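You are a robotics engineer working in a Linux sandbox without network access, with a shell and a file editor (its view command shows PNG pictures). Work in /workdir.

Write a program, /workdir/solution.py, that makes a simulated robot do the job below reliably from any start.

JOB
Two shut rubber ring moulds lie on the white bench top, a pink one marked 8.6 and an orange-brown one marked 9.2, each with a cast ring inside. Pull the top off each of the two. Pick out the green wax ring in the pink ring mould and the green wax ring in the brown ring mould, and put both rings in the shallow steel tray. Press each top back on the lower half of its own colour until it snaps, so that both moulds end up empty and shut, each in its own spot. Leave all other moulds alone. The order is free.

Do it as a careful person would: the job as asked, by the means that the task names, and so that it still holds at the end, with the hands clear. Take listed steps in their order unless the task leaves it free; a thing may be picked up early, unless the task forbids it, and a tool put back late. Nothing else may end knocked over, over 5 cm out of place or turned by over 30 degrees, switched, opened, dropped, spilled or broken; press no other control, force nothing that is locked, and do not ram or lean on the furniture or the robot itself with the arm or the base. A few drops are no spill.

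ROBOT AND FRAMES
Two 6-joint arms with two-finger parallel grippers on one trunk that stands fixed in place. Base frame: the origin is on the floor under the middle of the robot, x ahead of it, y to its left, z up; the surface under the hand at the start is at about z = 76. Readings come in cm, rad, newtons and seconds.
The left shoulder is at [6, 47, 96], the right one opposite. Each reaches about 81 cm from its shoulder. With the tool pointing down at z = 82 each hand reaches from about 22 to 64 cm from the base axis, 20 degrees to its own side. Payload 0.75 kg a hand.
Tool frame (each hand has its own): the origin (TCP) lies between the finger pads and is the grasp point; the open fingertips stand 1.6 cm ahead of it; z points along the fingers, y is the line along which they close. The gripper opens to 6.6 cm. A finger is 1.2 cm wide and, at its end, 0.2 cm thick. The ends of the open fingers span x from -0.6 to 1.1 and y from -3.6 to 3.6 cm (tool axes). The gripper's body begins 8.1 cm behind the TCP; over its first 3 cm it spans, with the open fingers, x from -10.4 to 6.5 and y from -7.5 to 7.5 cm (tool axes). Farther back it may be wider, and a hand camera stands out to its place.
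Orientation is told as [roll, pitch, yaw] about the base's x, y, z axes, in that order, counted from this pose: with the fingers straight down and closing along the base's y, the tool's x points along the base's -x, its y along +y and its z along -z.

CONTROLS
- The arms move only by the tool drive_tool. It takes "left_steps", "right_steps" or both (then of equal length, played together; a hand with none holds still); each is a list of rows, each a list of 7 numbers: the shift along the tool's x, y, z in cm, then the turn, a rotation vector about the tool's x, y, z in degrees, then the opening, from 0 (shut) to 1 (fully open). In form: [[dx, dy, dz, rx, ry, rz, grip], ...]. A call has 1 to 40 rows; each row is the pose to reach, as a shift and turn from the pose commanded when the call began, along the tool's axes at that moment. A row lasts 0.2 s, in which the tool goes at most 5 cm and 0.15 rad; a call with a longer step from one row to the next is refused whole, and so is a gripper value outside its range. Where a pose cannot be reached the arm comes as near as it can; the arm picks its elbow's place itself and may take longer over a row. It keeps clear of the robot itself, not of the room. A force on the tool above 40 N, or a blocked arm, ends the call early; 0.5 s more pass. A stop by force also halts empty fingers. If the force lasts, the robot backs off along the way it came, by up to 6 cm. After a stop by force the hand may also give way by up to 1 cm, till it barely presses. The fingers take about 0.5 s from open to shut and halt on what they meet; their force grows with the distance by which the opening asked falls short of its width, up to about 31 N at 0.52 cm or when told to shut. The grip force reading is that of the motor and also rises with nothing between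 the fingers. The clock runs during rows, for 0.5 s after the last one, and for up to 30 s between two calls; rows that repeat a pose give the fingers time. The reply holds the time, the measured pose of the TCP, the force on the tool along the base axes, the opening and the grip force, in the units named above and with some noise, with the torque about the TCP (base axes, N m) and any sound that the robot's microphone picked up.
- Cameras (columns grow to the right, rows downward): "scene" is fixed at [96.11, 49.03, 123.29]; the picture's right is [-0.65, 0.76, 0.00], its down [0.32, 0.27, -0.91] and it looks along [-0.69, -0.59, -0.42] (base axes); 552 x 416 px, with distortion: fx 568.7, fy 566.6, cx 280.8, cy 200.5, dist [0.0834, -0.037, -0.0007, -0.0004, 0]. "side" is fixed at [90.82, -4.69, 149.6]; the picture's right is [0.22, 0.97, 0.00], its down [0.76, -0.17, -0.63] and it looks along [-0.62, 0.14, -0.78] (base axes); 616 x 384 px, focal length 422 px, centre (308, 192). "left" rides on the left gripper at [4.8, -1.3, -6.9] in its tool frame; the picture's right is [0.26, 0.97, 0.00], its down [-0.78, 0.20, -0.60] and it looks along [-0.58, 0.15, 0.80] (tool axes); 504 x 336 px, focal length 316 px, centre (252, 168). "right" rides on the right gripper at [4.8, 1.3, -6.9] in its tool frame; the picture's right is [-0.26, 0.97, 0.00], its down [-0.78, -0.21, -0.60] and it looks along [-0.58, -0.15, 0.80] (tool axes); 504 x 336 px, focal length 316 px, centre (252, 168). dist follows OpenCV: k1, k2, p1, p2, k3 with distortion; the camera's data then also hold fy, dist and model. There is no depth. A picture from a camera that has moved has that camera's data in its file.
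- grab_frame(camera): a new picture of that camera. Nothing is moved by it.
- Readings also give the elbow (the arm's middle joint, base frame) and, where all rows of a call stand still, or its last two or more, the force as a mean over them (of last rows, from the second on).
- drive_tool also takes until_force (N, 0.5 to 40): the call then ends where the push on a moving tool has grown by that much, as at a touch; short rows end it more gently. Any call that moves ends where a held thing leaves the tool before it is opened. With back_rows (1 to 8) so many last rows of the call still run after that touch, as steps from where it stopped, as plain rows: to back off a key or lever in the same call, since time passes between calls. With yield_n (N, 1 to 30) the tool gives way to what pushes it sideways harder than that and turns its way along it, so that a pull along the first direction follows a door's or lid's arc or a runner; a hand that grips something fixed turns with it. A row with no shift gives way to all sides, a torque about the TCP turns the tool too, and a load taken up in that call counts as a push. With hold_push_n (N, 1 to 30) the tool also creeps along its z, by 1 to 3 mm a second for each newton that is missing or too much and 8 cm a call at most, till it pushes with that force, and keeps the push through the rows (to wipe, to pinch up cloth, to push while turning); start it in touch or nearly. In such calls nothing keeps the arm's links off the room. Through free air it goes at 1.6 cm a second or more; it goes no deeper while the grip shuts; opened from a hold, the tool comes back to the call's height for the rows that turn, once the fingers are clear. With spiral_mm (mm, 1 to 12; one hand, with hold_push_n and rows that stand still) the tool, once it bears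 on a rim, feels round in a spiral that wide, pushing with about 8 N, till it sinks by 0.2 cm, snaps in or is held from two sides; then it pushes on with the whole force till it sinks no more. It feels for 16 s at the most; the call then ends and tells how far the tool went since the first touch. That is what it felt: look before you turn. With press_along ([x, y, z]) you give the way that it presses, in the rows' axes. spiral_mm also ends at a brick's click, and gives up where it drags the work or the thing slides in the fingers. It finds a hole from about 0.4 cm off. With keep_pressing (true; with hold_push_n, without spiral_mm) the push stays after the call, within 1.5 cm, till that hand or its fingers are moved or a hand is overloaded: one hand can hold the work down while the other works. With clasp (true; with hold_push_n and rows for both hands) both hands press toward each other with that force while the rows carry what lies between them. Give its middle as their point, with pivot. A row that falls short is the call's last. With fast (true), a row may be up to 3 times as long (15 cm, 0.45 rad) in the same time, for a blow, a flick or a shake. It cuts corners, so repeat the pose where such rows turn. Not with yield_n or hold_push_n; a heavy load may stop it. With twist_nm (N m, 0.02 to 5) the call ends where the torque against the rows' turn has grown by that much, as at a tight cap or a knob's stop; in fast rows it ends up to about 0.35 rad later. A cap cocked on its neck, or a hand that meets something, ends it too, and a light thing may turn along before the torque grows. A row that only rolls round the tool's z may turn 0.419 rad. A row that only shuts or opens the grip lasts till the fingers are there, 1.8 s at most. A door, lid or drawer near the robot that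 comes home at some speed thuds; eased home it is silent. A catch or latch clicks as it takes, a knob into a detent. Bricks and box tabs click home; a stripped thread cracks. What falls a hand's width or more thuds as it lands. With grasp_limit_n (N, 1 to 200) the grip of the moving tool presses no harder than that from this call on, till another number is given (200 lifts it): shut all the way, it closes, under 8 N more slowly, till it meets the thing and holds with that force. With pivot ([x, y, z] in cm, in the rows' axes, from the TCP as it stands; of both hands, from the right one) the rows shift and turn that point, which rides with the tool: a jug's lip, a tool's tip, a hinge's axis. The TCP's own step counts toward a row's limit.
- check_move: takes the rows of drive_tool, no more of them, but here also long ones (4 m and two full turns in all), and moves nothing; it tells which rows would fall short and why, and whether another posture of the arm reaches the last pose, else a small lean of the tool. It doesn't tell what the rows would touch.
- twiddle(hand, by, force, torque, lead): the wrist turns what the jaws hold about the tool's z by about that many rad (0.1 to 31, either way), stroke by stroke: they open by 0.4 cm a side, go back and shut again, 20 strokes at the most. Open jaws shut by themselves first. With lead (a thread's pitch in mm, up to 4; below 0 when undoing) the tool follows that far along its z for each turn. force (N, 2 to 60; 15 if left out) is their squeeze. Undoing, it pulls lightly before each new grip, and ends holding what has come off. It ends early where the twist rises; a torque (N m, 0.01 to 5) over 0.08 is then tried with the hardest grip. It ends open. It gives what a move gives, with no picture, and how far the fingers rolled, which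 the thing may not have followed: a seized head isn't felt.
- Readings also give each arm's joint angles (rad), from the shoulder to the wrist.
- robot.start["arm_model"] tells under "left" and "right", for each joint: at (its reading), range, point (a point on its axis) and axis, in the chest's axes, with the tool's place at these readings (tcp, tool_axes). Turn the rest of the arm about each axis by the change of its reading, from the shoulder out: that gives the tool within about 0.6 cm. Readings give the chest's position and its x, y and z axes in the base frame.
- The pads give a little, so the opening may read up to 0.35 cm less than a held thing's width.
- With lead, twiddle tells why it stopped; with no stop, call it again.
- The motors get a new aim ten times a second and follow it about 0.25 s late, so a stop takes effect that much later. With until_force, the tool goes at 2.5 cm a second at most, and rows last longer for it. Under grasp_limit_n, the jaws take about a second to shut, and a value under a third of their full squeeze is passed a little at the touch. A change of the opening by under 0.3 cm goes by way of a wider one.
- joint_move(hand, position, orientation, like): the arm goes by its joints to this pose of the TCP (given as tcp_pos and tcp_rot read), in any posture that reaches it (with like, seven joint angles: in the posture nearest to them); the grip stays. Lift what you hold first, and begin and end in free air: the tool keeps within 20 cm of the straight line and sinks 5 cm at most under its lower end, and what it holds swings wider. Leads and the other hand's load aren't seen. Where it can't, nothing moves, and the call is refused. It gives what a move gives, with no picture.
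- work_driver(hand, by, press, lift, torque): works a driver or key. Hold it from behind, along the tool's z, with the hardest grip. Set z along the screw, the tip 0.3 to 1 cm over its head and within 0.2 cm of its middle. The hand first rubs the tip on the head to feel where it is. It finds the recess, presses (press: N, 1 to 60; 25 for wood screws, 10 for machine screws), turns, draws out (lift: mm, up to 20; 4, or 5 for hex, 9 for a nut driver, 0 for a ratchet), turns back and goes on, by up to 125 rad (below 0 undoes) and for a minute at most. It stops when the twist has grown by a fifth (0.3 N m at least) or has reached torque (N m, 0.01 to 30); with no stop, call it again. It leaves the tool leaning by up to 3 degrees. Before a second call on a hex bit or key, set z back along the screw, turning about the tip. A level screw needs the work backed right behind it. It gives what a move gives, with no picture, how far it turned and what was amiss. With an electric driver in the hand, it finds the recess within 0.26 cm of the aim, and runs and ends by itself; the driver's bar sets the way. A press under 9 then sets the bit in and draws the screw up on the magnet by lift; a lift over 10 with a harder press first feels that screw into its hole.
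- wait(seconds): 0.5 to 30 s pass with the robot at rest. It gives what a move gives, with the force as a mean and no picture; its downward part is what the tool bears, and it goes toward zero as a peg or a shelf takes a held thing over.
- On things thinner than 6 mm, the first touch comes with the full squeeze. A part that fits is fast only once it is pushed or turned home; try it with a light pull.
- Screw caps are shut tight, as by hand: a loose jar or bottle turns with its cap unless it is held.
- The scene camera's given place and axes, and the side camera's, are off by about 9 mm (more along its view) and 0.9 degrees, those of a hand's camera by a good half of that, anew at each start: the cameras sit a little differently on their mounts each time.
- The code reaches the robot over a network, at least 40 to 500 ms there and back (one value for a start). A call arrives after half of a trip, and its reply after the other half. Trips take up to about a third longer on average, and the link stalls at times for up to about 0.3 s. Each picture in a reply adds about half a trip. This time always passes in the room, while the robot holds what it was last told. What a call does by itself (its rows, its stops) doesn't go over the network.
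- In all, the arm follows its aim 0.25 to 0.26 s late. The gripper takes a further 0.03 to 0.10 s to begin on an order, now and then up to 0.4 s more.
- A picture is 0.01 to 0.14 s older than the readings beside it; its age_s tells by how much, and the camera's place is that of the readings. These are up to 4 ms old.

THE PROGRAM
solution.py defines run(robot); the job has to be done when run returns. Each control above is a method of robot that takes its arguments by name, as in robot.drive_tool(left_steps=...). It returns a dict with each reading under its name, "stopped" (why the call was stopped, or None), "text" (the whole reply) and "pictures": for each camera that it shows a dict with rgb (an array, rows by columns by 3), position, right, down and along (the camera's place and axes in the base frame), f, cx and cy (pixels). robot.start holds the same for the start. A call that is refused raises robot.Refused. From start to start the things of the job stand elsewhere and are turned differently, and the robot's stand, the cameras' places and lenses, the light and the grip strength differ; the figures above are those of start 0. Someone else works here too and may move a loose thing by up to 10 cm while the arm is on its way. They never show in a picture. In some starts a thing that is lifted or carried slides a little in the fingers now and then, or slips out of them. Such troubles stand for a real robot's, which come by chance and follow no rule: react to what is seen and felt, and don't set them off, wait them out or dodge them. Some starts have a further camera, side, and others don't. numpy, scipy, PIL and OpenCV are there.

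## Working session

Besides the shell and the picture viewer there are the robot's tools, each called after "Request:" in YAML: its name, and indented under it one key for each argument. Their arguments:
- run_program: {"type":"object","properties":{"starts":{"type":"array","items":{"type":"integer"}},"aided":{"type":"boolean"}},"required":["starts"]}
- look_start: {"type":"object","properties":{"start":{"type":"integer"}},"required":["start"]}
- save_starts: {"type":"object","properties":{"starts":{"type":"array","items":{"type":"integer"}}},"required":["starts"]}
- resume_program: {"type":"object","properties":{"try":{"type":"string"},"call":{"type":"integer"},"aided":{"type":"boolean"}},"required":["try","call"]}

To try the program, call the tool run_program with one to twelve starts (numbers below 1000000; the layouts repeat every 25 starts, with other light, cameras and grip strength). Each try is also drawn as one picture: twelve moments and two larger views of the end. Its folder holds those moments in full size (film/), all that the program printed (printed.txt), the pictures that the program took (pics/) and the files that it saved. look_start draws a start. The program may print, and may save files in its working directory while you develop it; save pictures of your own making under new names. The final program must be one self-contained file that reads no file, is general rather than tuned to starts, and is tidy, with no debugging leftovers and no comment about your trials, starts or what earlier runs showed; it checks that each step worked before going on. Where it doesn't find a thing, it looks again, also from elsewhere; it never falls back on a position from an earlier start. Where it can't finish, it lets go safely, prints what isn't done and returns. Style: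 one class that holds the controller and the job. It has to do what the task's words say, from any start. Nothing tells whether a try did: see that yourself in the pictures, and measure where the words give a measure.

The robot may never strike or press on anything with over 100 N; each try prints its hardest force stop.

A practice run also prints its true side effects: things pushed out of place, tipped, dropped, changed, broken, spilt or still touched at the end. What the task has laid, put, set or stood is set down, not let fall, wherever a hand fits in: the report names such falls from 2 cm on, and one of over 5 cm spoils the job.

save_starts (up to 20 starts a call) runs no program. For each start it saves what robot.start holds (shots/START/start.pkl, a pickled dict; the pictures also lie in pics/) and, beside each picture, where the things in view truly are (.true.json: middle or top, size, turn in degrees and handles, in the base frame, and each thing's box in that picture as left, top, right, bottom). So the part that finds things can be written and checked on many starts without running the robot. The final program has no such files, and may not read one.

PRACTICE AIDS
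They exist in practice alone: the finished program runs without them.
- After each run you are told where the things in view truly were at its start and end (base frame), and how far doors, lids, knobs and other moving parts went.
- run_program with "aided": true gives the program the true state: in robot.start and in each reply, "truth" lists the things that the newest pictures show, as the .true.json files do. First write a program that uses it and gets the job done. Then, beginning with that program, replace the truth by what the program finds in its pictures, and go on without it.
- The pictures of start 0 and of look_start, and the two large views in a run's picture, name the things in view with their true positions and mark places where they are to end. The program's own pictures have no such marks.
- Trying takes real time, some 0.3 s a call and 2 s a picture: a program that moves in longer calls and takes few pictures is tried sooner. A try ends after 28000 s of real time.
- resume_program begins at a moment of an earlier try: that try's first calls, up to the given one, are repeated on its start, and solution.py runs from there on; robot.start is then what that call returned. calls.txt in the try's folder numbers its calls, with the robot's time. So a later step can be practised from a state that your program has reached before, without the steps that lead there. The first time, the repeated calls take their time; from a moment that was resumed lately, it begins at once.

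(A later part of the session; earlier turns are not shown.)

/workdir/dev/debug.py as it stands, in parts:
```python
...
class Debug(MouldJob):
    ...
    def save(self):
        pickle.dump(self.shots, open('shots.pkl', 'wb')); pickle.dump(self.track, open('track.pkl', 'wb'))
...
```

View /workdir/runs/028_start7503/film.png

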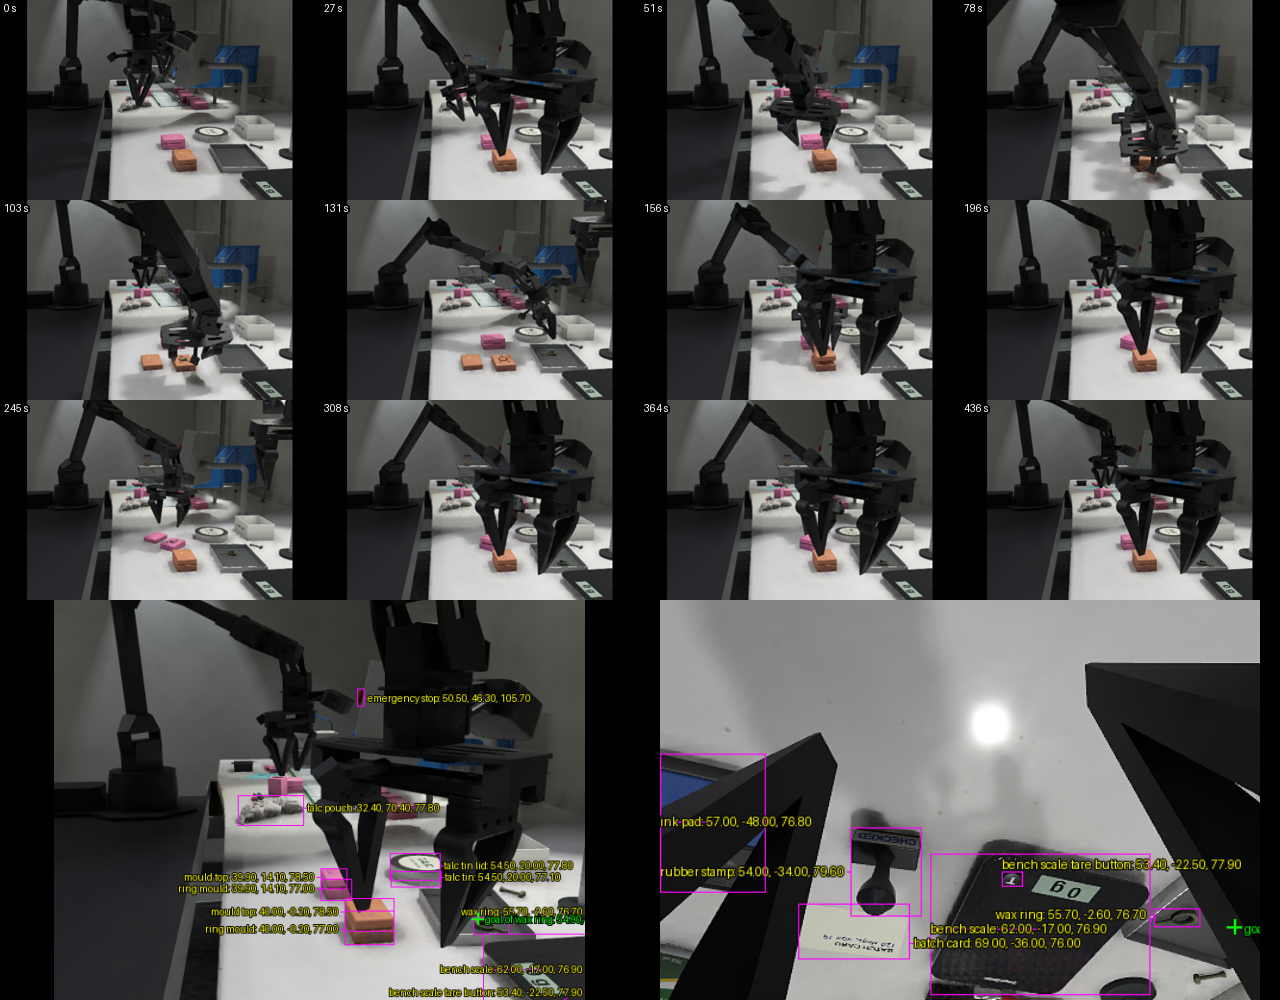

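```bash
cd /workdir; ls runs/028_start7503 runs/028_start7503/pics | grep -v json | tr '\n' ' '
```

```text
runs/028_start7503: calls.txt film film.png pics printed.txt solution.py  runs/028_start7503/pics: 000_left.png 000_right.png 000_scene.png 000_side.png 007_left.png 009_right.png 010_scene.png 011_side.png 015_left.png 017_left.png 020_left.png 022_left.png 025_left.png 029_right.png 031_right.png 034_right.png 036_right.png 039_right.png 041_right.png 050_left.png 074_right.png 077_left.png 089_right.png 099_left.png 103_left.png 106_left.png 112_left.png 115_left.png 125_left.png 134_left.png 136_left.png 150_right.png 159_left.png 179_right.png 182_left.png 193_right.png 204_right.png 207_left.png 209_left.png 216_left.png 218_left.png 232_left.png 244_left.png 246_left.png 248_left.png 251_left.png 253_left.png 259_left.png 261_left.png 275_left.png 283_left.png 287_right.png 290_left.png 293_right.png 295_right.png 299_left.png 301_left.png 303_left.png 305_left.png 308_right.png 
```

```bash
cd /workdir; python3 - <<'E'
from PIL import Image, ImageDraw
n = ['207_left','216_left','218_left','232_left','246_left','259_left','261_left','275_left','283_left']
im = Image.new('RGB',(504*3,336*3))
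for k,f in enumerate(n):
    p = Image.open(f'runs/028_start7503/pics/{f}.png').convert('RGB').resize((504,336)); ImageDraw.Draw(p).text((5,5),f,fill='yellow'); im.paste(p,(504*(k%3),336*(k//3)))
im.save('view/p7503.png')
E
grep -n "" runs/028_start7503/calls.txt | sed -n 178,205p
```

```text
178:178 291.1 s grab_frame
179:179 292.4 s drive_tool
180:180 293.5 s drive_tool
181:181 294.8 s drive_tool
182:182 296.5 s drive_tool
183:183 297.8 s drive_tool
184:184 298.0 s grab_frame
185:185 299.7 s drive_tool
186:186 299.9 s grab_frame
187:187 300.9 s drive_tool
188:188 301.9 s drive_tool
189:189 302.8 s drive_tool
190:190 303.7 s drive_tool
191:191 304.6 s drive_tool
192:192 305.5 s drive_tool
193:193 306.8 s drive_tool
194:194 308.1 s drive_tool
195:195 309.4 s drive_tool
196:196 310.6 s drive_tool
197:197 311.9 s drive_tool
198:198 313.2 s drive_tool
199:199 313.4 s grab_frame
200:200 314.6 s drive_tool
201:201 315.9 s drive_tool
202:202 317.6 s drive_tool
203:203 318.9 s drive_tool
204:204 320.7 s drive_tool
205:205 322.1 s drive_tool
```

View /workdir/view/p7503.png

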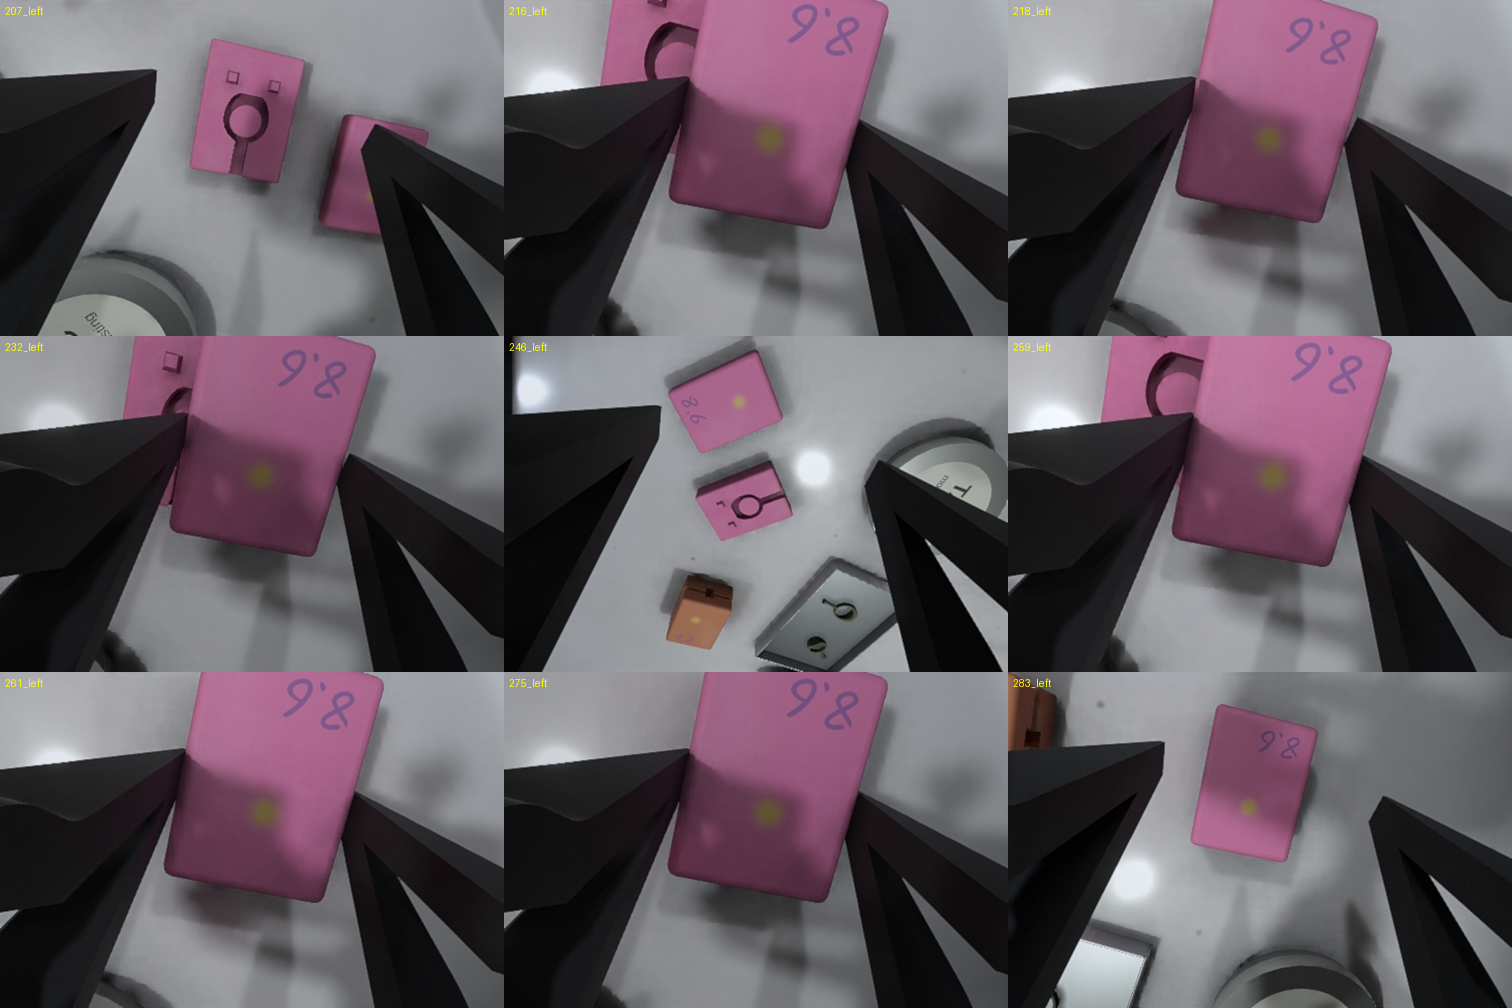

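Request:
run_program:
  starts: [81000,162001,243004,324005,405007,486009,567011,648012,729013,810015,891016,972018]

```text
start 81000: the program ran to its end; ended at 368 s after 237 calls; force stops 0; side effects: none; picture: runs/029_start81000/film.png
truly, at the start (base frame, cm): ring mould middle [40.0, 14.0, 77.0], turned -90.0 degrees; steel ring tray top [56.7, -0.2, 76.3], turned 174.0 degrees; ring mould middle [40.0, 0.0, 77.0], turned 0.0 degrees; mould top middle [40.0, 14.0, 78.5], turned -90.0 degrees; mould top middle [40.0, 0.0, 78.5], turned 0.0 degrees; talc tin lid middle [54.5, 20.0, 77.8], turned -90.0 degrees; talc tin middle [54.5, 20.0, 77.1], turned -90.0 degrees; bench scale tare button middle [53.4, -22.5, 77.9], slid to -0.0 (shut 0.0, open 0.2); steel ring tray middle [56.7, -0.2, 76.8], turned 174.0 degrees; bench scale middle [62.0, -17.0, 76.9], turned -90.0 degrees; rubber stamp middle [54.0, -34.0, 79.6], turned -84.0 degrees; wax offcut middle [65.2, 9.7, 76.4], turned -50.0 degrees; scrap wax tub middle [70.0, 21.0, 78.7], turned -95.0 degrees
truly, at the end (base frame, cm): ring mould middle [39.9, 14.0, 77.0], turned -91.0 degrees; wax ring middle [60.6, -2.3, 76.7], turned -131.0 degrees; steel ring tray top [56.7, -0.2, 76.3], turned 174.0 degrees; ring mould middle [39.9, 0.2, 77.0], turned 0.0 degrees; wax ring middle [52.6, 0.6, 76.7], turned 45.0 degrees; rubber stamp middle [54.0, -34.0, 79.6], turned -84.0 degrees; mould top middle [39.9, 14.0, 78.5], turned -91.0 degrees; bench scale tare button middle [53.4, -22.5, 77.9], slid to -0.0 (shut 0.0, open 0.2); talc tin lid middle [54.5, 20.0, 77.8], turned -90.0 degrees; talc tin middle [54.5, 20.0, 77.1], turned -90.0 degrees; ink pad middle [57.0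, -48.0, 76.8], turned -90.0 degrees; bench scale middle [62.0, -17.0, 76.9], turned -90.0 degrees; mould top middle [39.9, 0.2, 78.5], turned 0.0 degrees; batch card middle [69.0, -36.0, 76.0], its own corners [[64.4, -29.7, 76.0], [65.1, -42.7, 76.0], [73.6, -42.3, 76.0], [72.9, -29.3, 76.0]], 100% lying open; talc pouch middle [32.4, 70.4, 77.8]; scrap wax tub middle [70.0, 21.0, 78.7], turned -95.0 degrees
truly, parts that move: bench scale tare button slides from 0 (shut) to 2 (open) mm: -0 at the start, -0 to -0 on the way, -0 at the end

start 162001: the program ran to its end; ended at 372 s after 226 calls; force stops 0; side effects: none; picture: runs/029_start162001/film.png
truly, at the start (base frame, cm): ring mould middle [40.0, 14.0, 77.0], turned -90.0 degrees; steel ring tray top [51.9, 3.2, 76.3], turned 88.0 degrees; ring mould middle [40.0, 0.0, 77.0], turned 0.0 degrees; mould top middle [40.0, 14.0, 78.5], turned -90.0 degrees; emergency stop middle [50.5, 46.3, 105.7], slid to 0.0 (shut 0.0, open 0.7); power switch middle [49.5, 47.2, 96.4], turned to 90.0 degrees (shut 0.0, open 90.0); mould top middle [40.0, 0.0, 78.5], turned 0.0 degrees; talc tin lid middle [54.5, 20.0, 77.8], turned -90.0 degrees; talc tin middle [54.5, 20.0, 77.1], turned -90.0 degrees; bench scale tare button middle [53.4, -22.5, 77.9], slid to -0.0 (shut 0.0, open 0.2); steel ring tray middle [51.9, 3.2, 76.8], turned 88.0 degrees; bench scale middle [62.0, -17.0, 76.9], turned -90.0 degrees; rubber stamp middle [54.0, -34.0, 79.6], turned -84.0 degrees; wax offcut middle [65.2, 9.7, 76.4], turned -50.0 degrees; scrap wax tub middle [70.0, 21.0, 78.7], turned -95.0 degrees
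truly, at the end (base frame, cm): ring mould middle [40.2, 14.0, 77.0], turned -89.0 degrees; wax ring middle [52.7, 5.8, 76.7], turned -130.0 degrees; steel ring tray top [51.9, 3.2, 76.3], turned 88.0 degrees; ring mould middle [40.1, -0.1, 77.0], turned 0.0 degrees; wax ring middle [51.8, 0.8, 76.7], turned -14.0 degrees; emergency stop middle [50.5, 46.3, 105.7], slid to 0.0 (shut 0.0, open 0.7); rubber stamp middle [54.0, -34.0, 79.6], turned -84.0 degrees; mould top middle [40.2, 14.0, 78.5], turned -90.0 degrees; bench scale tare button middle [53.4, -22.5, 77.9], slid to -0.0 (shut 0.0, open 0.2); talc tin lid middle [54.5, 20.0, 77.8], turned -90.0 degrees; talc tin middle [54.5, 20.0, 77.1], turned -90.0 degrees; ink pad middle [57.0, -48.0, 76.8], turned -90.0 degrees; bench scale middle [62.0, -17.0, 76.9], turned -90.0 degrees; mould top middle [40.1, -0.1, 78.5], turned 0.0 degrees; batch card middle [69.0, -36.0, 76.0], its own corners [[64.4, -29.7, 76.0], [65.1, -42.7, 76.0], [73.6, -42.3, 76.0], [72.9, -29.3, 76.0]], 100% lying open; talc pouch middle [32.4, 70.4, 77.8]
truly, parts that move: emergency stop slides from 0 (shut) to 7 (open) mm: 0 at the start, 0 to 0 on the way, 0 at the end; power switch turns from 0 (shut) to 90 (open) degrees: 90 at the start, 90 to 90 on the way, 90 at the end; bench scale tare button slides from 0 (shut) to 2 (open) mm: -0 at the start, -0 to -0 on the way, -0 at the end

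start 243004: the program ran to its end; ended at 379 s after 239 calls; force stops 0; side effects: none; picture: runs/029_start243004/film.png
truly, at the start (base frame, cm): ring mould middle [40.0, 14.0, 77.0], turned -90.0 degrees; steel ring tray top [54.0, 3.8, 76.3], turned -83.0 degrees; ring mould middle [40.0, 0.0, 77.0], turned 0.0 degrees; mould top middle [40.0, 14.0, 78.5], turned -90.0 degrees; mould top middle [40.0, 0.0, 78.5], turned 0.0 degrees; talc tin lid middle [54.5, 20.0, 77.8], turned -90.0 degrees; talc tin middle [54.5, 20.0, 77.1], turned -90.0 degrees; steel ring tray middle [54.0, 3.8, 76.8], turned -83.0 degrees; bench scale tare button middle [53.4, -22.5, 77.9], slid to -0.0 (shut 0.0, open 0.2); bench scale middle [62.0, -17.0, 76.9], turned -90.0 degrees; wax offcut middle [65.2, 9.7, 76.4], turned -50.0 degrees; wax offcut middle [68.1, 22.9, 76.7], turned -80.0 degrees; rubber stamp middle [54.0, -34.0, 79.6], turned -84.0 degrees; scrap wax tub middle [70.0, 21.0, 78.7], turned -95.0 degrees; wax offcut middle [70.2, 18.9, 76.7], turned -120.0 degrees; ring size mandrel middle [72.0, 2.0, 83.7], turned -90.0 degrees
truly, at the end (base frame, cm): ring mould middle [39.9, 14.1, 77.0], turned -89.0 degrees; wax ring middle [55.5, 5.8, 76.7], turned -120.0 degrees; steel ring tray top [54.0, 3.8, 76.3], turned -83.0 degrees; ring mould middle [39.9, 0.1, 77.0], turned -1.0 degrees; wax ring middle [55.1, 1.8, 76.7], turned -45.0 degrees; rubber stamp middle [54.0, -34.0, 79.6], turned -84.0 degrees; mould top middle [39.9, 14.1, 78.5], turned -90.0 degrees; bench scale tare button middle [53.4, -22.5, 77.9], slid to -0.0 (shut 0.0, open 0.2); talc tin lid middle [54.5, 20.0, 77.8], turned -90.0 degrees; talc tin middle [54.5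, 20.0, 77.1], turned -90.0 degrees; ink pad middle [57.0, -48.0, 76.8], turned -90.0 degrees; bench scale middle [62.0, -17.0, 76.9], turned -90.0 degrees; mould top middle [39.9, 0.1, 78.5], turned 1.0 degrees; batch card middle [69.0, -36.0, 76.0], its own corners [[64.4, -29.7, 76.0], [65.1, -42.7, 76.0], [73.6, -42.3, 76.0], [72.9, -29.3, 76.0]], 100% lying open; talc pouch middle [32.4, 70.4, 77.8]; wax offcut middle [68.1, 22.9, 76.7], turned -80.0 degrees
truly, parts that move: bench scale tare button slides from 0 (shut) to 2 (open) mm: -0 at the start, -0 to -0 on the way, -0 at the end
the left arm was stopped: stopped in row 19 (left hand): the held thing left the tool; the commanded pose is now the measured one

start 324005: the program ran to its end; ended at 359 s after 229 calls; force stops 0; side effects: none; picture: runs/029_start324005/film.png
truly, at the start (base frame, cm): ring mould middle [40.0, 14.0, 77.0], turned -90.0 degrees; steel ring tray top [54.0, 3.4, 76.3], turned -104.0 degrees; ring mould middle [40.0, 0.0, 77.0], turned 0.0 degrees; mould top middle [40.0, 14.0, 78.5], turned -90.0 degrees; talc tin lid middle [54.5, 20.0, 77.8], turned -90.0 degrees; talc tin middle [54.5, 20.0, 77.1], turned -90.0 degrees; mould top middle [40.0, 0.0, 78.5], turned 0.0 degrees; steel ring tray middle [54.0, 3.4, 76.8], turned -104.0 degrees; bench scale tare button middle [53.4, -22.5, 77.9], slid to -0.0 (shut 0.0, open 0.2); wax offcut middle [68.1, 22.9, 76.7], turned -80.0 degrees; scrap wax tub middle [70.0, 21.0, 78.7], turned -95.0 degrees; wax offcut middle [65.2, 9.7, 76.4], turned -50.0 degrees; wax offcut middle [70.2, 18.9, 76.7], turned -120.0 degrees; wax offcut middle [72.3, 23.3, 76.7], turned 80.0 degrees; rubber stamp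 middle [54.0, -34.0, 79.6], turned -84.0 degrees; bench scale middle [62.0, -17.0, 76.9], turned -90.0 degrees
truly, at the end (base frame, cm): ring mould middle [40.1, 14.0, 77.0], turned -90.0 degrees; wax ring middle [55.4, 6.1, 76.7], turned -160.0 degrees; steel ring tray top [54.0, 3.4, 76.3], turned -104.0 degrees; ring mould middle [40.0, 0.1, 77.0], turned 0.0 degrees; wax ring middle [53.3, 1.6, 76.7], turned -15.0 degrees; emergency stop middle [50.5, 46.3, 105.7], slid to 0.0 (shut 0.0, open 0.7); rubber stamp middle [54.0, -34.0, 79.6], turned -84.0 degrees; mould top middle [40.1, 14.0, 78.5], turned -90.0 degrees; bench scale tare button middle [53.4, -22.5, 77.9], slid to -0.0 (shut 0.0, open 0.2); talc tin lid middle [54.5, 20.0, 77.8], turned -90.0 degrees; talc tin middle [54.5, 20.0, 77.1], turned -90.0 degrees; ink pad middle [57.0, -48.0, 76.8], turned -90.0 degrees; bench scale middle [62.0, -17.0, 76.9], turned -90.0 degrees; mould top middle [40.0, 0.1, 78.5], turned 0.0 degrees; batch card middle [69.0, -36.0, 76.0], its own corners [[64.4, -29.7, 76.0], [65.1, -42.7, 76.0], [73.6, -42.3, 76.0], [72.9, -29.3, 76.0]], 100% lying open; talc pouch middle [32.4, 70.4, 77.8]
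truly, parts that move: bench scale tare button slides from 0 (shut) to 2 (open) mm: -0 at the start, -0 to -0 on the way, -0 at the end; emergency stop slides from 0 (shut) to 7 (open) mm: 0 at the start, 0 to 0 on the way, 0 at the end; power switch turns from 0 (shut) to 90 (open) degrees: 90 at the start, 90 to 90 on the way, 90 at the end

start 405007: the program ran to its end; ended at 455 s after 268 calls; force stops 0; side effects: none; picture: runs/029_start405007/film.png
truly, at the start (base frame, cm): ring mould middle [40.0, 14.0, 77.0], turned -90.0 degrees; steel ring tray top [52.7, 2.9, 76.3], turned 68.0 degrees; ring mould middle [40.0, 0.0, 77.0], turned 0.0 degrees; wax ring middle [40.0, 1.1, 77.6], turned 0.0 degrees; mould top middle [40.0, 0.0, 78.5], turned 0.0 degrees; mould top middle [40.0, 14.0, 78.5], turned -90.0 degrees; bench scale tare button middle [53.4, -22.5, 77.9], slid to -0.0 (shut 0.0, open 0.2); steel ring tray middle [52.7, 2.9, 76.8], turned 68.0 degrees; bench scale middle [62.0, -17.0, 76.9], turned -90.0 degrees; rubber stamp middle [54.0, -34.0, 79.6], turned -84.0 degrees; talc tin lid middle [54.5, 20.0, 77.8], turned -90.0 degrees; talc tin middle [54.5, 20.0, 77.1], turned -90.0 degrees; zero key middle [54.3, 51.3, 96.3], slid to -0.0 (shut 0.0, open 0.2); wax offcut middle [65.2, 9.7, 76.4], turned -50.0 degrees
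truly, at the end (base frame, cm): ring mould middle [40.1, 13.8, 77.0], turned -90.0 degrees; wax ring middle [53.8, 4.7, 76.7], turned -161.0 degrees; steel ring tray top [52.7, 2.9, 76.3], turned 68.0 degrees; ring mould middle [39.9, -0.2, 77.0], turned 0.0 degrees; wax ring middle [51.4, 0.8, 76.7], turned -15.0 degrees; rubber stamp middle [54.0, -34.0, 79.6], turned -84.0 degrees; mould top middle [40.1, 13.8, 78.5], turned -90.0 degrees; bench scale tare button middle [53.4, -22.5, 77.9], slid to -0.0 (shut 0.0, open 0.2); talc tin lid middle [54.5, 20.0, 77.8], turned -90.0 degrees; talc tin middle [54.5, 20.0, 77.1], turned -90.0 degrees; ink pad middle [57.0, -48.0, 76.8], turned -90.0 degrees; bench scale middle [62.0, -17.0, 76.9], turned -90.0 degrees; mould top middle [39.9, -0.2, 78.5], turned 0.0 degrees; batch card middle [69.0, -36.0, 76.0], its own corners [[64.4, -29.7, 76.0], [65.1, -42.7, 76.0], [73.6, -42.3, 76.0], [72.9, -29.3, 76.0]], 100% lying open; steel ring tray middle [52.7, 2.9, 76.8], turned 68.0 degrees; scrap wax tub middle [70.0, 21.0, 78.7], turned -95.0 degrees
truly, parts that move: bench scale tare button slides from 0 (shut) to 2 (open) mm: -0 at the start, -0 to -0 on the way, -0 at the end; zero key slides from 0 (shut) to 2 (open) mm: -0 at the start, -0 to -0 on the way, -0 at the end
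the left arm was stopped: stopped in row 1 (left hand): the held thing left the tool; the commanded pose is now the measured one

start 486009: the program ran to its end; ended at 352 s after 240 calls; force stops 0; side effects: none; picture: runs/029_start486009/film.png
truly, at the start (base frame, cm): ring mould middle [40.0, 9.0, 77.0], turned -90.0 degrees; steel ring tray top [53.2, 0.5, 76.3], turned -5.0 degrees; ring mould middle [40.0, -5.0, 77.0], turned 0.0 degrees; mould top middle [40.0, 9.0, 78.5], turned -90.0 degrees; emergency stop middle [50.5, 41.3, 105.7], slid to 0.0 (shut 0.0, open 0.7); power switch middle [49.5, 42.2, 96.4], turned to 90.0 degrees (shut 0.0, open 90.0); talc tin lid middle [54.5, 15.0, 77.8], turned -90.0 degrees; mould top middle [40.0, -5.0, 78.5], turned 0.0 degrees; talc tin middle [54.5, 15.0, 77.1], turned -90.0 degrees; steel ring tray middle [53.2, 0.5, 76.8], turned -5.0 degrees; scrap wax tub middle [70.0, 16.0, 78.7], turned -95.0 degrees; wax offcut middle [65.2, 4.7, 76.4], turned -50.0 degrees; bench scale tare button middle [53.4, -27.5, 77.9], slid to -0.0 (shut 0.0, open 0.2); wax offcut middle [72.3, 18.3, 76.7], turned 80.0 degrees
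truly, at the end (base frame, cm): ring mould middle [40.1, 9.0, 77.0], turned -90.0 degrees; wax ring middle [57.1, -0.6, 76.7], turned -133.0 degrees; steel ring tray top [53.2, 0.5, 76.3], turned -5.0 degrees; ring mould middle [40.1, -5.0, 77.0], turned 0.0 degrees; wax ring middle [51.0, 1.9, 76.7], turned -42.0 degrees; emergency stop middle [50.5, 41.3, 105.7], slid to 0.0 (shut 0.0, open 0.7); rubber stamp middle [54.0, -39.0, 79.6], turned -84.0 degrees; bench scale tare button middle [53.4, -27.5, 77.9], slid to -0.0 (shut 0.0, open 0.2); mould top middle [40.1, 9.0, 78.5], turned -89.0 degrees; talc tin lid middle [54.5, 15.0, 77.8], turned -90.0 degrees; talc tin middle [54.5, 15.0, 77.1], turned -90.0 degrees; ink pad middle [57.0, -53.0, 76.8], turned -90.0 degrees; mould top middle [40.1, -5.0, 78.5], turned 0.0 degrees; bench scale middle [62.0, -22.0, 76.9], turned -90.0 degrees; batch card middle [69.0, -41.0, 76.0], its own corners [[64.4, -34.7, 76.0], [65.1, -47.7, 76.0], [73.6, -47.3, 76.0], [72.9, -34.3, 76.0]], 100% lying open; steel ring tray middle [53.2, 0.5, 76.8], turned -5.0 degrees
truly, parts that move: emergency stop slides from 0 (shut) to 7 (open) mm: 0 at the start, 0 to 0 on the way, 0 at the end; power switch turns from 0 (shut) to 90 (open) degrees: 90 at the start, 90 to 90 on the way, 90 at the end; bench scale tare button slides from 0 (shut) to 2 (open) mm: -0 at the start, -0 to -0 on the way, -0 at the end

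start 567011: the program ran to its end; ended at 475 s after 248 calls; force stops 0; side effects: none; picture: runs/029_start567011/film.png
truly, at the start (base frame, cm): ring mould middle [40.0, 14.0, 77.0], turned -90.0 degrees; steel ring tray top [56.3, -0.5, 76.3], turned 8.0 degrees; ring mould middle [40.0, 0.0, 77.0], turned 0.0 degrees; power switch middle [49.5, 47.2, 96.4], turned to 90.0 degrees (shut 0.0, open 90.0); mould top middle [40.0, 0.0, 78.5], turned 0.0 degrees; mould top middle [40.0, 14.0, 78.5], turned -90.0 degrees; talc tin lid middle [54.5, 20.0, 77.8], turned -90.0 degrees; talc tin middle [54.5, 20.0, 77.1], turned -90.0 degrees; bench scale tare button middle [53.4, -22.5, 77.9], slid to -0.0 (shut 0.0, open 0.2); steel ring tray middle [56.3, -0.5, 76.8], turned 8.0 degrees; scrap wax tub middle [70.0, 21.0, 78.7], turned -95.0 degrees; bench scale middle [62.0, -17.0, 76.9], turned -90.0 degrees; wax offcut middle [65.2, 9.7, 76.4], turned -50.0 degrees; wax offcut middle [72.3, 23.3, 76.7], turned 80.0 degrees; rubber stamp middle [54.0, -34.0, 79.6], turned -84.0 degrees
truly, at the end (base frame, cm): ring mould middle [40.0, 14.0, 77.0], turned -89.0 degrees; wax ring middle [60.4, -1.7, 76.7], turned -129.0 degrees; steel ring tray top [56.3, -0.5, 76.3], turned 8.0 degrees; ring mould middle [40.1, 0.0, 77.0], turned -1.0 degrees; wax ring middle [53.6, -0.1, 76.7], turned -76.0 degrees; rubber stamp middle [54.0, -34.0, 79.6], turned -84.0 degrees; mould top middle [40.0, 14.0, 78.5], turned -90.0 degrees; bench scale tare button middle [53.4, -22.5, 77.9], slid to -0.0 (shut 0.0, open 0.2); talc tin lid middle [54.5, 20.0, 77.8], turned -90.0 degrees; talc tin middle [54.5, 20.0, 77.1], turned -90.0 degrees; ink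 pad middle [57.0, -48.0, 76.8], turned -90.0 degrees; bench scale middle [62.0, -17.0, 76.9], turned -90.0 degrees; mould top middle [40.1, 0.0, 78.5], turned 0.0 degrees; batch card middle [69.0, -36.0, 76.0], its own corners [[64.4, -29.7, 76.0], [65.1, -42.7, 76.0], [73.6, -42.3, 76.0], [72.9, -29.3, 76.0]], 100% lying open; talc pouch middle [32.4, 70.4, 77.8]; scrap wax tub middle [70.0, 21.0, 78.7], turned -95.0 degrees
truly, parts that move: power switch turns from 0 (shut) to 90 (open) degrees: 90 at the start, 90 to 90 on the way, 90 at the end; bench scale tare button slides from 0 (shut) to 2 (open) mm: -0 at the start, -0 to -0 on the way, -0 at the end

start 648012: the program ran to its end; ended at 336 s after 228 calls; force stops 0; side effects: none; picture: runs/029_start648012/film.png
truly, at the start (base frame, cm): ring mould middle [40.0, 14.0, 77.0], turned -90.0 degrees; steel ring tray top [52.5, 3.6, 76.3], turned -106.0 degrees; ring mould middle [40.0, 0.0, 77.0], turned 0.0 degrees; mould top middle [40.0, 0.0, 78.5], turned 0.0 degrees; emergency stop middle [50.5, 46.3, 105.7], slid to 0.0 (shut 0.0, open 0.7); power switch middle [49.5, 47.2, 96.4], turned to 90.0 degrees (shut 0.0, open 90.0); mould top middle [40.0, 14.0, 78.5], turned -90.0 degrees; bench scale tare button middle [53.4, -22.5, 77.9], slid to -0.0 (shut 0.0, open 0.2); steel ring tray middle [52.5, 3.6, 76.8], turned -106.0 degrees; talc tin lid middle [54.5, 20.0, 77.8], turned -90.0 degrees; zero key middle [54.3, 51.3, 96.3], slid to -0.0 (shut 0.0, open 0.2); talc tin middle [54.5, 20.0, 77.1], turned -90.0 degrees; bench scale middle [62.0, -17.0, 76.9], turned -90.0 degrees; rubber stamp middle [54.0, -34.0, 79.6], turned -84.0 degrees; wax offcut middle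 [65.2, 9.7, 76.4], turned -50.0 degrees; ring size mandrel middle [72.0, 2.0, 83.7], turned -90.0 degrees
truly, at the end (base frame, cm): ring mould middle [40.0, 14.0, 77.0], turned -90.0 degrees; wax ring middle [54.0, 5.1, 76.7], turned -159.0 degrees; steel ring tray top [52.5, 3.6, 76.3], turned -106.0 degrees; ring mould middle [40.1, -0.1, 77.0], turned 1.0 degrees; wax ring middle [51.6, 1.1, 76.7], turned -14.0 degrees; rubber stamp middle [54.0, -34.0, 79.6], turned -84.0 degrees; mould top middle [40.0, 14.0, 78.5], turned -90.0 degrees; bench scale tare button middle [53.4, -22.5, 77.9], slid to -0.0 (shut 0.0, open 0.2); talc tin lid middle [54.5, 20.0, 77.8], turned -90.0 degrees; talc tin middle [54.5, 20.0, 77.1], turned -90.0 degrees; ink pad middle [57.0, -48.0, 76.8], turned -90.0 degrees; bench scale middle [62.0, -17.0, 76.9], turned -90.0 degrees; mould top middle [40.1, -0.1, 78.5], turned 0.0 degrees; batch card middle [69.0, -36.0, 76.0], its own corners [[64.4, -29.7, 76.0], [65.1, -42.7, 76.0], [73.6, -42.3, 76.0], [72.9, -29.3, 76.0]], 100% lying open; steel ring tray middle [52.5, 3.6, 76.8], turned -106.0 degrees; talc pouch middle [32.4, 70.4, 77.8]
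truly, parts that move: emergency stop slides from 0 (shut) to 7 (open) mm: 0 at the start, 0 to 0 on the way, 0 at the end; power switch turns from 0 (shut) to 90 (open) degrees: 90 at the start, 90 to 90 on the way, 90 at the end; bench scale tare button slides from 0 (shut) to 2 (open) mm: -0 at the start, -0 to -0 on the way, -0 at the end; zero key slides from 0 (shut) to 2 (open) mm: -0 at the start, -0 to -0 on the way, -0 at the end

start 729013: the program ran to its end; ended at 334 s after 229 calls; force stops 0; side effects: none; picture: runs/029_start729013/film.png
truly, at the start (base frame, cm): ring mould middle [40.0, 14.0, 77.0], turned -90.0 degrees; wax ring middle [41.1, 14.0, 77.6], turned -90.0 degrees; steel ring tray top [53.2, 2.3, 76.3], turned 71.0 degrees; ring mould middle [40.0, 0.0, 77.0], turned 0.0 degrees; mould top middle [40.0, 0.0, 78.5], turned 0.0 degrees; mould top middle [40.0, 14.0, 78.5], turned -90.0 degrees; talc tin lid middle [54.5, 20.0, 77.8], turned -90.0 degrees; bench scale tare button middle [53.4, -22.5, 77.9], slid to -0.0 (shut 0.0, open 0.2); talc tin middle [54.5, 20.0, 77.1], turned -90.0 degrees; steel ring tray middle [53.2, 2.3, 76.8], turned 71.0 degrees; bench scale middle [62.0, -17.0, 76.9], turned -90.0 degrees; rubber stamp middle [54.0, -34.0, 79.6], turned -84.0 degrees; wax offcut middle [65.2, 9.7, 76.4], turned -50.0 degrees; wax offcut middle [68.1, 22.9, 76.7], turned -80.0 degrees; scrap wax tub middle [70.0, 21.0, 78.7], turned -95.0 degrees; wax offcut middle [70.2, 18.9, 76.7], turned -120.0 degrees
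truly, at the end (base frame, cm): ring mould middle [40.0, 14.1, 77.0], turned -90.0 degrees; wax ring middle [55.0, 4.2, 76.7], turned -161.0 degrees; steel ring tray top [53.2, 2.3, 76.3], turned 71.0 degrees; ring mould middle [40.1, 0.1, 77.0], turned 0.0 degrees; wax ring middle [52.2, 0.1, 76.7], turned -15.0 degrees; rubber stamp middle [54.0, -34.0, 79.6], turned -84.0 degrees; mould top middle [40.0, 14.1, 78.5], turned -90.0 degrees; bench scale tare button middle [53.4, -22.5, 77.9], slid to -0.0 (shut 0.0, open 0.2); talc tin lid middle [54.5, 20.0, 77.8], turned -90.0 degrees; talc tin middle [54.5, 20.0, 77.1], turned -90.0 degrees; ink pad middle [57.0, -48.0, 76.8], turned -90.0 degrees; bench scale middle [62.0, -17.0, 76.9], turned -90.0 degrees; mould top middle [40.1, 0.1, 78.5], turned 0.0 degrees; batch card middle [69.0, -36.0, 76.0], its own corners [[64.4, -29.7, 76.0], [65.1, -42.7, 76.0], [73.6, -42.3, 76.0], [72.9, -29.3, 76.0]], 100% lying open; talc pouch middle [32.4, 70.4, 77.8]; wax offcut middle [68.1, 22.9, 76.7], turned -80.0 degrees
truly, parts that move: bench scale tare button slides from 0 (shut) to 2 (open) mm: -0 at the start, -0 to -0 on the way, -0 at the end; power switch turns from 0 (shut) to 90 (open) degrees: 90 at the start, 90 to 90 on the way, 90 at the end

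start 810015: the program ran to its end; ended at 361 s after 233 calls; force stops 0; side effects: none; picture: runs/029_start810015/film.png
truly, at the start (base frame, cm): ring mould middle [40.0, 9.0, 77.0], turned -90.0 degrees; steel ring tray top [53.2, -2.2, 76.3], turned 63.0 degrees; ring mould middle [40.0, -5.0, 77.0], turned 0.0 degrees; power switch middle [49.5, 42.2, 96.4], turned to 90.0 degrees (shut 0.0, open 90.0); mould top middle [40.0, -5.0, 78.5], turned 0.0 degrees; mould top middle [40.0, 9.0, 78.5], turned -90.0 degrees; zero key middle [54.3, 46.3, 96.3], slid to -0.0 (shut 0.0, open 0.2); talc tin lid middle [54.5, 15.0, 77.8], turned -90.0 degrees; talc tin middle [54.5, 15.0, 77.1], turned -90.0 degrees; steel ring tray middle [53.2, -2.2, 76.8], turned 63.0 degrees; bench scale tare button middle [53.4, -27.5, 77.9], slid to -0.0 (shut 0.0, open 0.2); third program key middle [57.8, 51.1, 93.6], slid to -0.0 (shut 0.0, open 0.2); bench scale middle [62.0, -22.0, 76.9], turned -90.0 degrees; rubber stamp middle [54.0, -39.0, 79.6], turned -84.0 degrees; scrap wax tub middle [70.0, 16.0, 78.7], turned -95.0 degrees; wax offcut middle [65.2, 4.7, 76.4], turned -50.0 degrees
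truly, at the end (base frame, cm): ring mould middle [40.2, 9.0, 77.0], turned -90.0 degrees; wax ring middle [55.1, -1.0, 76.7], turned -164.0 degrees; steel ring tray top [53.2, -2.2, 76.3], turned 63.0 degrees; ring mould middle [40.0, -4.7, 77.0], turned 0.0 degrees; wax ring middle [51.7, -4.5, 76.7], turned -18.0 degrees; rubber stamp middle [54.0, -39.0, 79.6], turned -84.0 degrees; bench scale tare button middle [53.4, -27.5, 77.9], slid to -0.0 (shut 0.0, open 0.2); mould top middle [40.2, 9.0, 78.5], turned -91.0 degrees; talc tin lid middle [54.5, 15.0, 77.8], turned -90.0 degrees; talc tin middle [54.5, 15.0, 77.1], turned -90.0 degrees; ink pad middle [57.0, -53.0, 76.8], turned -90.0 degrees; mould top middle [40.0, -4.7, 78.5], turned 0.0 degrees; bench scale middle [62.0, -22.0, 76.9], turned -90.0 degrees; batch card middle [69.0, -41.0, 76.0], its own corners [[64.4, -34.7, 76.0], [65.1, -47.7, 76.0], [73.6, -47.3, 76.0], [72.9, -34.3, 76.0]], 100% lying open; steel ring tray middle [53.2, -2.2, 76.8], turned 63.0 degrees; scrap wax tub middle [70.0, 16.0, 78.7], turned -95.0 degrees
truly, parts that move: power switch turns from 0 (shut) to 90 (open) degrees: 90 at the start, 90 to 90 on the way, 90 at the end; zero key slides from 0 (shut) to 2 (open) mm: -0 at the start, -0 to -0 on the way, -0 at the end; bench scale tare button slides from 0 (shut) to 2 (open) mm: -0 at the start, -0 to -0 on the way, -0 at the end; third program key slides from 0 (shut) to 2 (open) mm: -0 at the start, -0 to -0 on the way, -0 at the end

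start 891016: the program ran to its end; ended at 366 s after 238 calls; force stops 0; side effects: none; picture: runs/029_start891016/film.png
truly, at the start (base frame, cm): ring mould middle [40.0, 14.0, 77.0], turned -90.0 degrees; steel ring tray top [56.1, 1.1, 76.3], turned 93.0 degrees; ring mould middle [40.0, 0.0, 77.0], turned 0.0 degrees; mould top middle [40.0, 0.0, 78.5], turned 0.0 degrees; mould top middle [40.0, 14.0, 78.5], turned -90.0 degrees; steel ring tray middle [56.1, 1.1, 76.8], turned 93.0 degrees; bench scale tare button middle [53.4, -22.5, 77.9], slid to -0.0 (shut 0.0, open 0.2); bench scale middle [62.0, -17.0, 76.9], turned -90.0 degrees; talc tin lid middle [54.5, 20.0, 77.8], turned -90.0 degrees; talc tin middle [54.5, 20.0, 77.1], turned -90.0 degrees; rubber stamp middle [54.0, -34.0, 79.6], turned -84.0 degrees; wax offcut middle [65.2, 9.7, 76.4], turned -50.0 degrees; ring size mandrel middle [72.0, 2.0, 83.7], turned -90.0 degrees
truly, at the end (base frame, cm): ring mould middle [40.1, 14.0, 77.0], turned -90.0 degrees; wax ring middle [57.3, -2.7, 76.7], turned -132.0 degrees; steel ring tray top [56.1, 1.1, 76.3], turned 93.0 degrees; ring mould middle [39.9, 0.1, 77.0], turned 0.0 degrees; wax ring middle [54.9, 5.0, 76.7], turned 49.0 degrees; rubber stamp middle [54.0, -34.0, 79.6], turned -84.0 degrees; mould top middle [40.1, 14.0, 78.5], turned -90.0 degrees; bench scale tare button middle [53.4, -22.5, 77.9], slid to -0.0 (shut 0.0, open 0.2); talc tin lid middle [54.5, 20.0, 77.8], turned -90.0 degrees; talc tin middle [54.5, 20.0, 77.1], turned -90.0 degrees; ink pad middle [57.0, -48.0, 76.8], turned -90.0 degrees; bench scale middle [62.0, -17.0, 76.9], turned -90.0 degrees; mould top middle [39.9, 0.1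, 78.5], turned 0.0 degrees; batch card middle [69.0, -36.0, 76.0], its own corners [[64.4, -29.7, 76.0], [65.1, -42.7, 76.0], [73.6, -42.3, 76.0], [72.9, -29.3, 76.0]], 100% lying open; talc pouch middle [32.4, 70.4, 77.8]; wax offcut middle [68.1, 22.9, 76.7], turned -80.0 degrees
truly, parts that move: bench scale tare button slides from 0 (shut) to 2 (open) mm: -0 at the start, -0 to -0 on the way, -0 at the end; spray bottle trigger turns from 0 (shut) to 20 (open) degrees: -0 at the start, -0 to -0 on the way, -0 at the end

start 972018: the program ran to its end; ended at 382 s after 231 calls; force stops 0; side effects: none; picture: runs/029_start972018/film.png
truly, at the start (base frame, cm): ring mould middle [40.0, 14.0, 77.0], turned -90.0 degrees; steel ring tray top [53.5, 3.7, 76.3], turned -105.0 degrees; ring mould middle [40.0, 0.0, 77.0], turned 0.0 degrees; mould top middle [40.0, 0.0, 78.5], turned 0.0 degrees; talc tin lid middle [54.5, 20.0, 77.8], turned -90.0 degrees; talc tin middle [54.5, 20.0, 77.1], turned -90.0 degrees; mould top middle [40.0, 14.0, 78.5], turned -90.0 degrees; steel ring tray middle [53.5, 3.7, 76.8], turned -105.0 degrees; scrap wax tub middle [70.0, 21.0, 78.7], turned -95.0 degrees; bench scale tare button middle [53.4, -22.5, 77.9], slid to -0.0 (shut 0.0, open 0.2); wax offcut middle [72.3, 23.3, 76.7], turned 80.0 degrees; bench scale middle [62.0, -17.0, 76.9], turned -90.0 degrees; wax offcut middle [65.2, 9.7, 76.4], turned -50.0 degrees; mould top middle [64.4, 63.7, 78.6], turned -79.0 degrees; ring mould middle [64.4, 63.7, 77.0], turned -79.0 degrees; rubber stamp middle [54.0, -34.0, 79.6], turned -84.0 degrees
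truly, at the end (base frame, cm): ring mould middle [40.1, 14.0, 77.0], turned -90.0 degrees; wax ring middle [54.8, 5.4, 76.7], turned -159.0 degrees; steel ring tray top [53.5, 3.7, 76.3], turned -105.0 degrees; ring mould middle [40.0, 0.1, 77.0], turned 0.0 degrees; wax ring middle [52.5, 1.6, 76.7], turned -14.0 degrees; emergency stop middle [50.5, 46.3, 105.7], slid to 0.0 (shut 0.0, open 0.7); rubber stamp middle [54.0, -34.0, 79.6], turned -84.0 degrees; mould top middle [40.1, 14.0, 78.5], turned -90.0 degrees; bench scale tare button middle [53.4, -22.5, 77.9], slid to -0.0 (shut 0.0, open 0.2); talc tin lid middle [54.5, 20.0, 77.8], turned -90.0 degrees; talc tin middle [54.5, 20.0, 77.1], turned -90.0 degrees; ink pad middle [57.0, -48.0, 76.8], turned -90.0 degrees; bench scale middle [62.0, -17.0, 76.9], turned -90.0 degrees; mould top middle [40.0, 0.1, 78.5], turned 0.0 degrees; batch card middle [69.0, -36.0, 76.0], its own corners [[64.4, -29.7, 76.0], [65.1, -42.7, 76.0], [73.6, -42.3, 76.0], [72.9, -29.3, 76.0]], 100% lying open; steel ring tray middle [53.5, 3.7, 76.8], turned -105.0 degrees
truly, parts that move: bench scale tare button slides from 0 (shut) to 2 (open) mm: -0 at the start, -0 to -0 on the way, -0 at the end; emergency stop slides from 0 (shut) to 7 (open) mm: 0 at the start, 0 to 0 on the way, 0 at the end
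```

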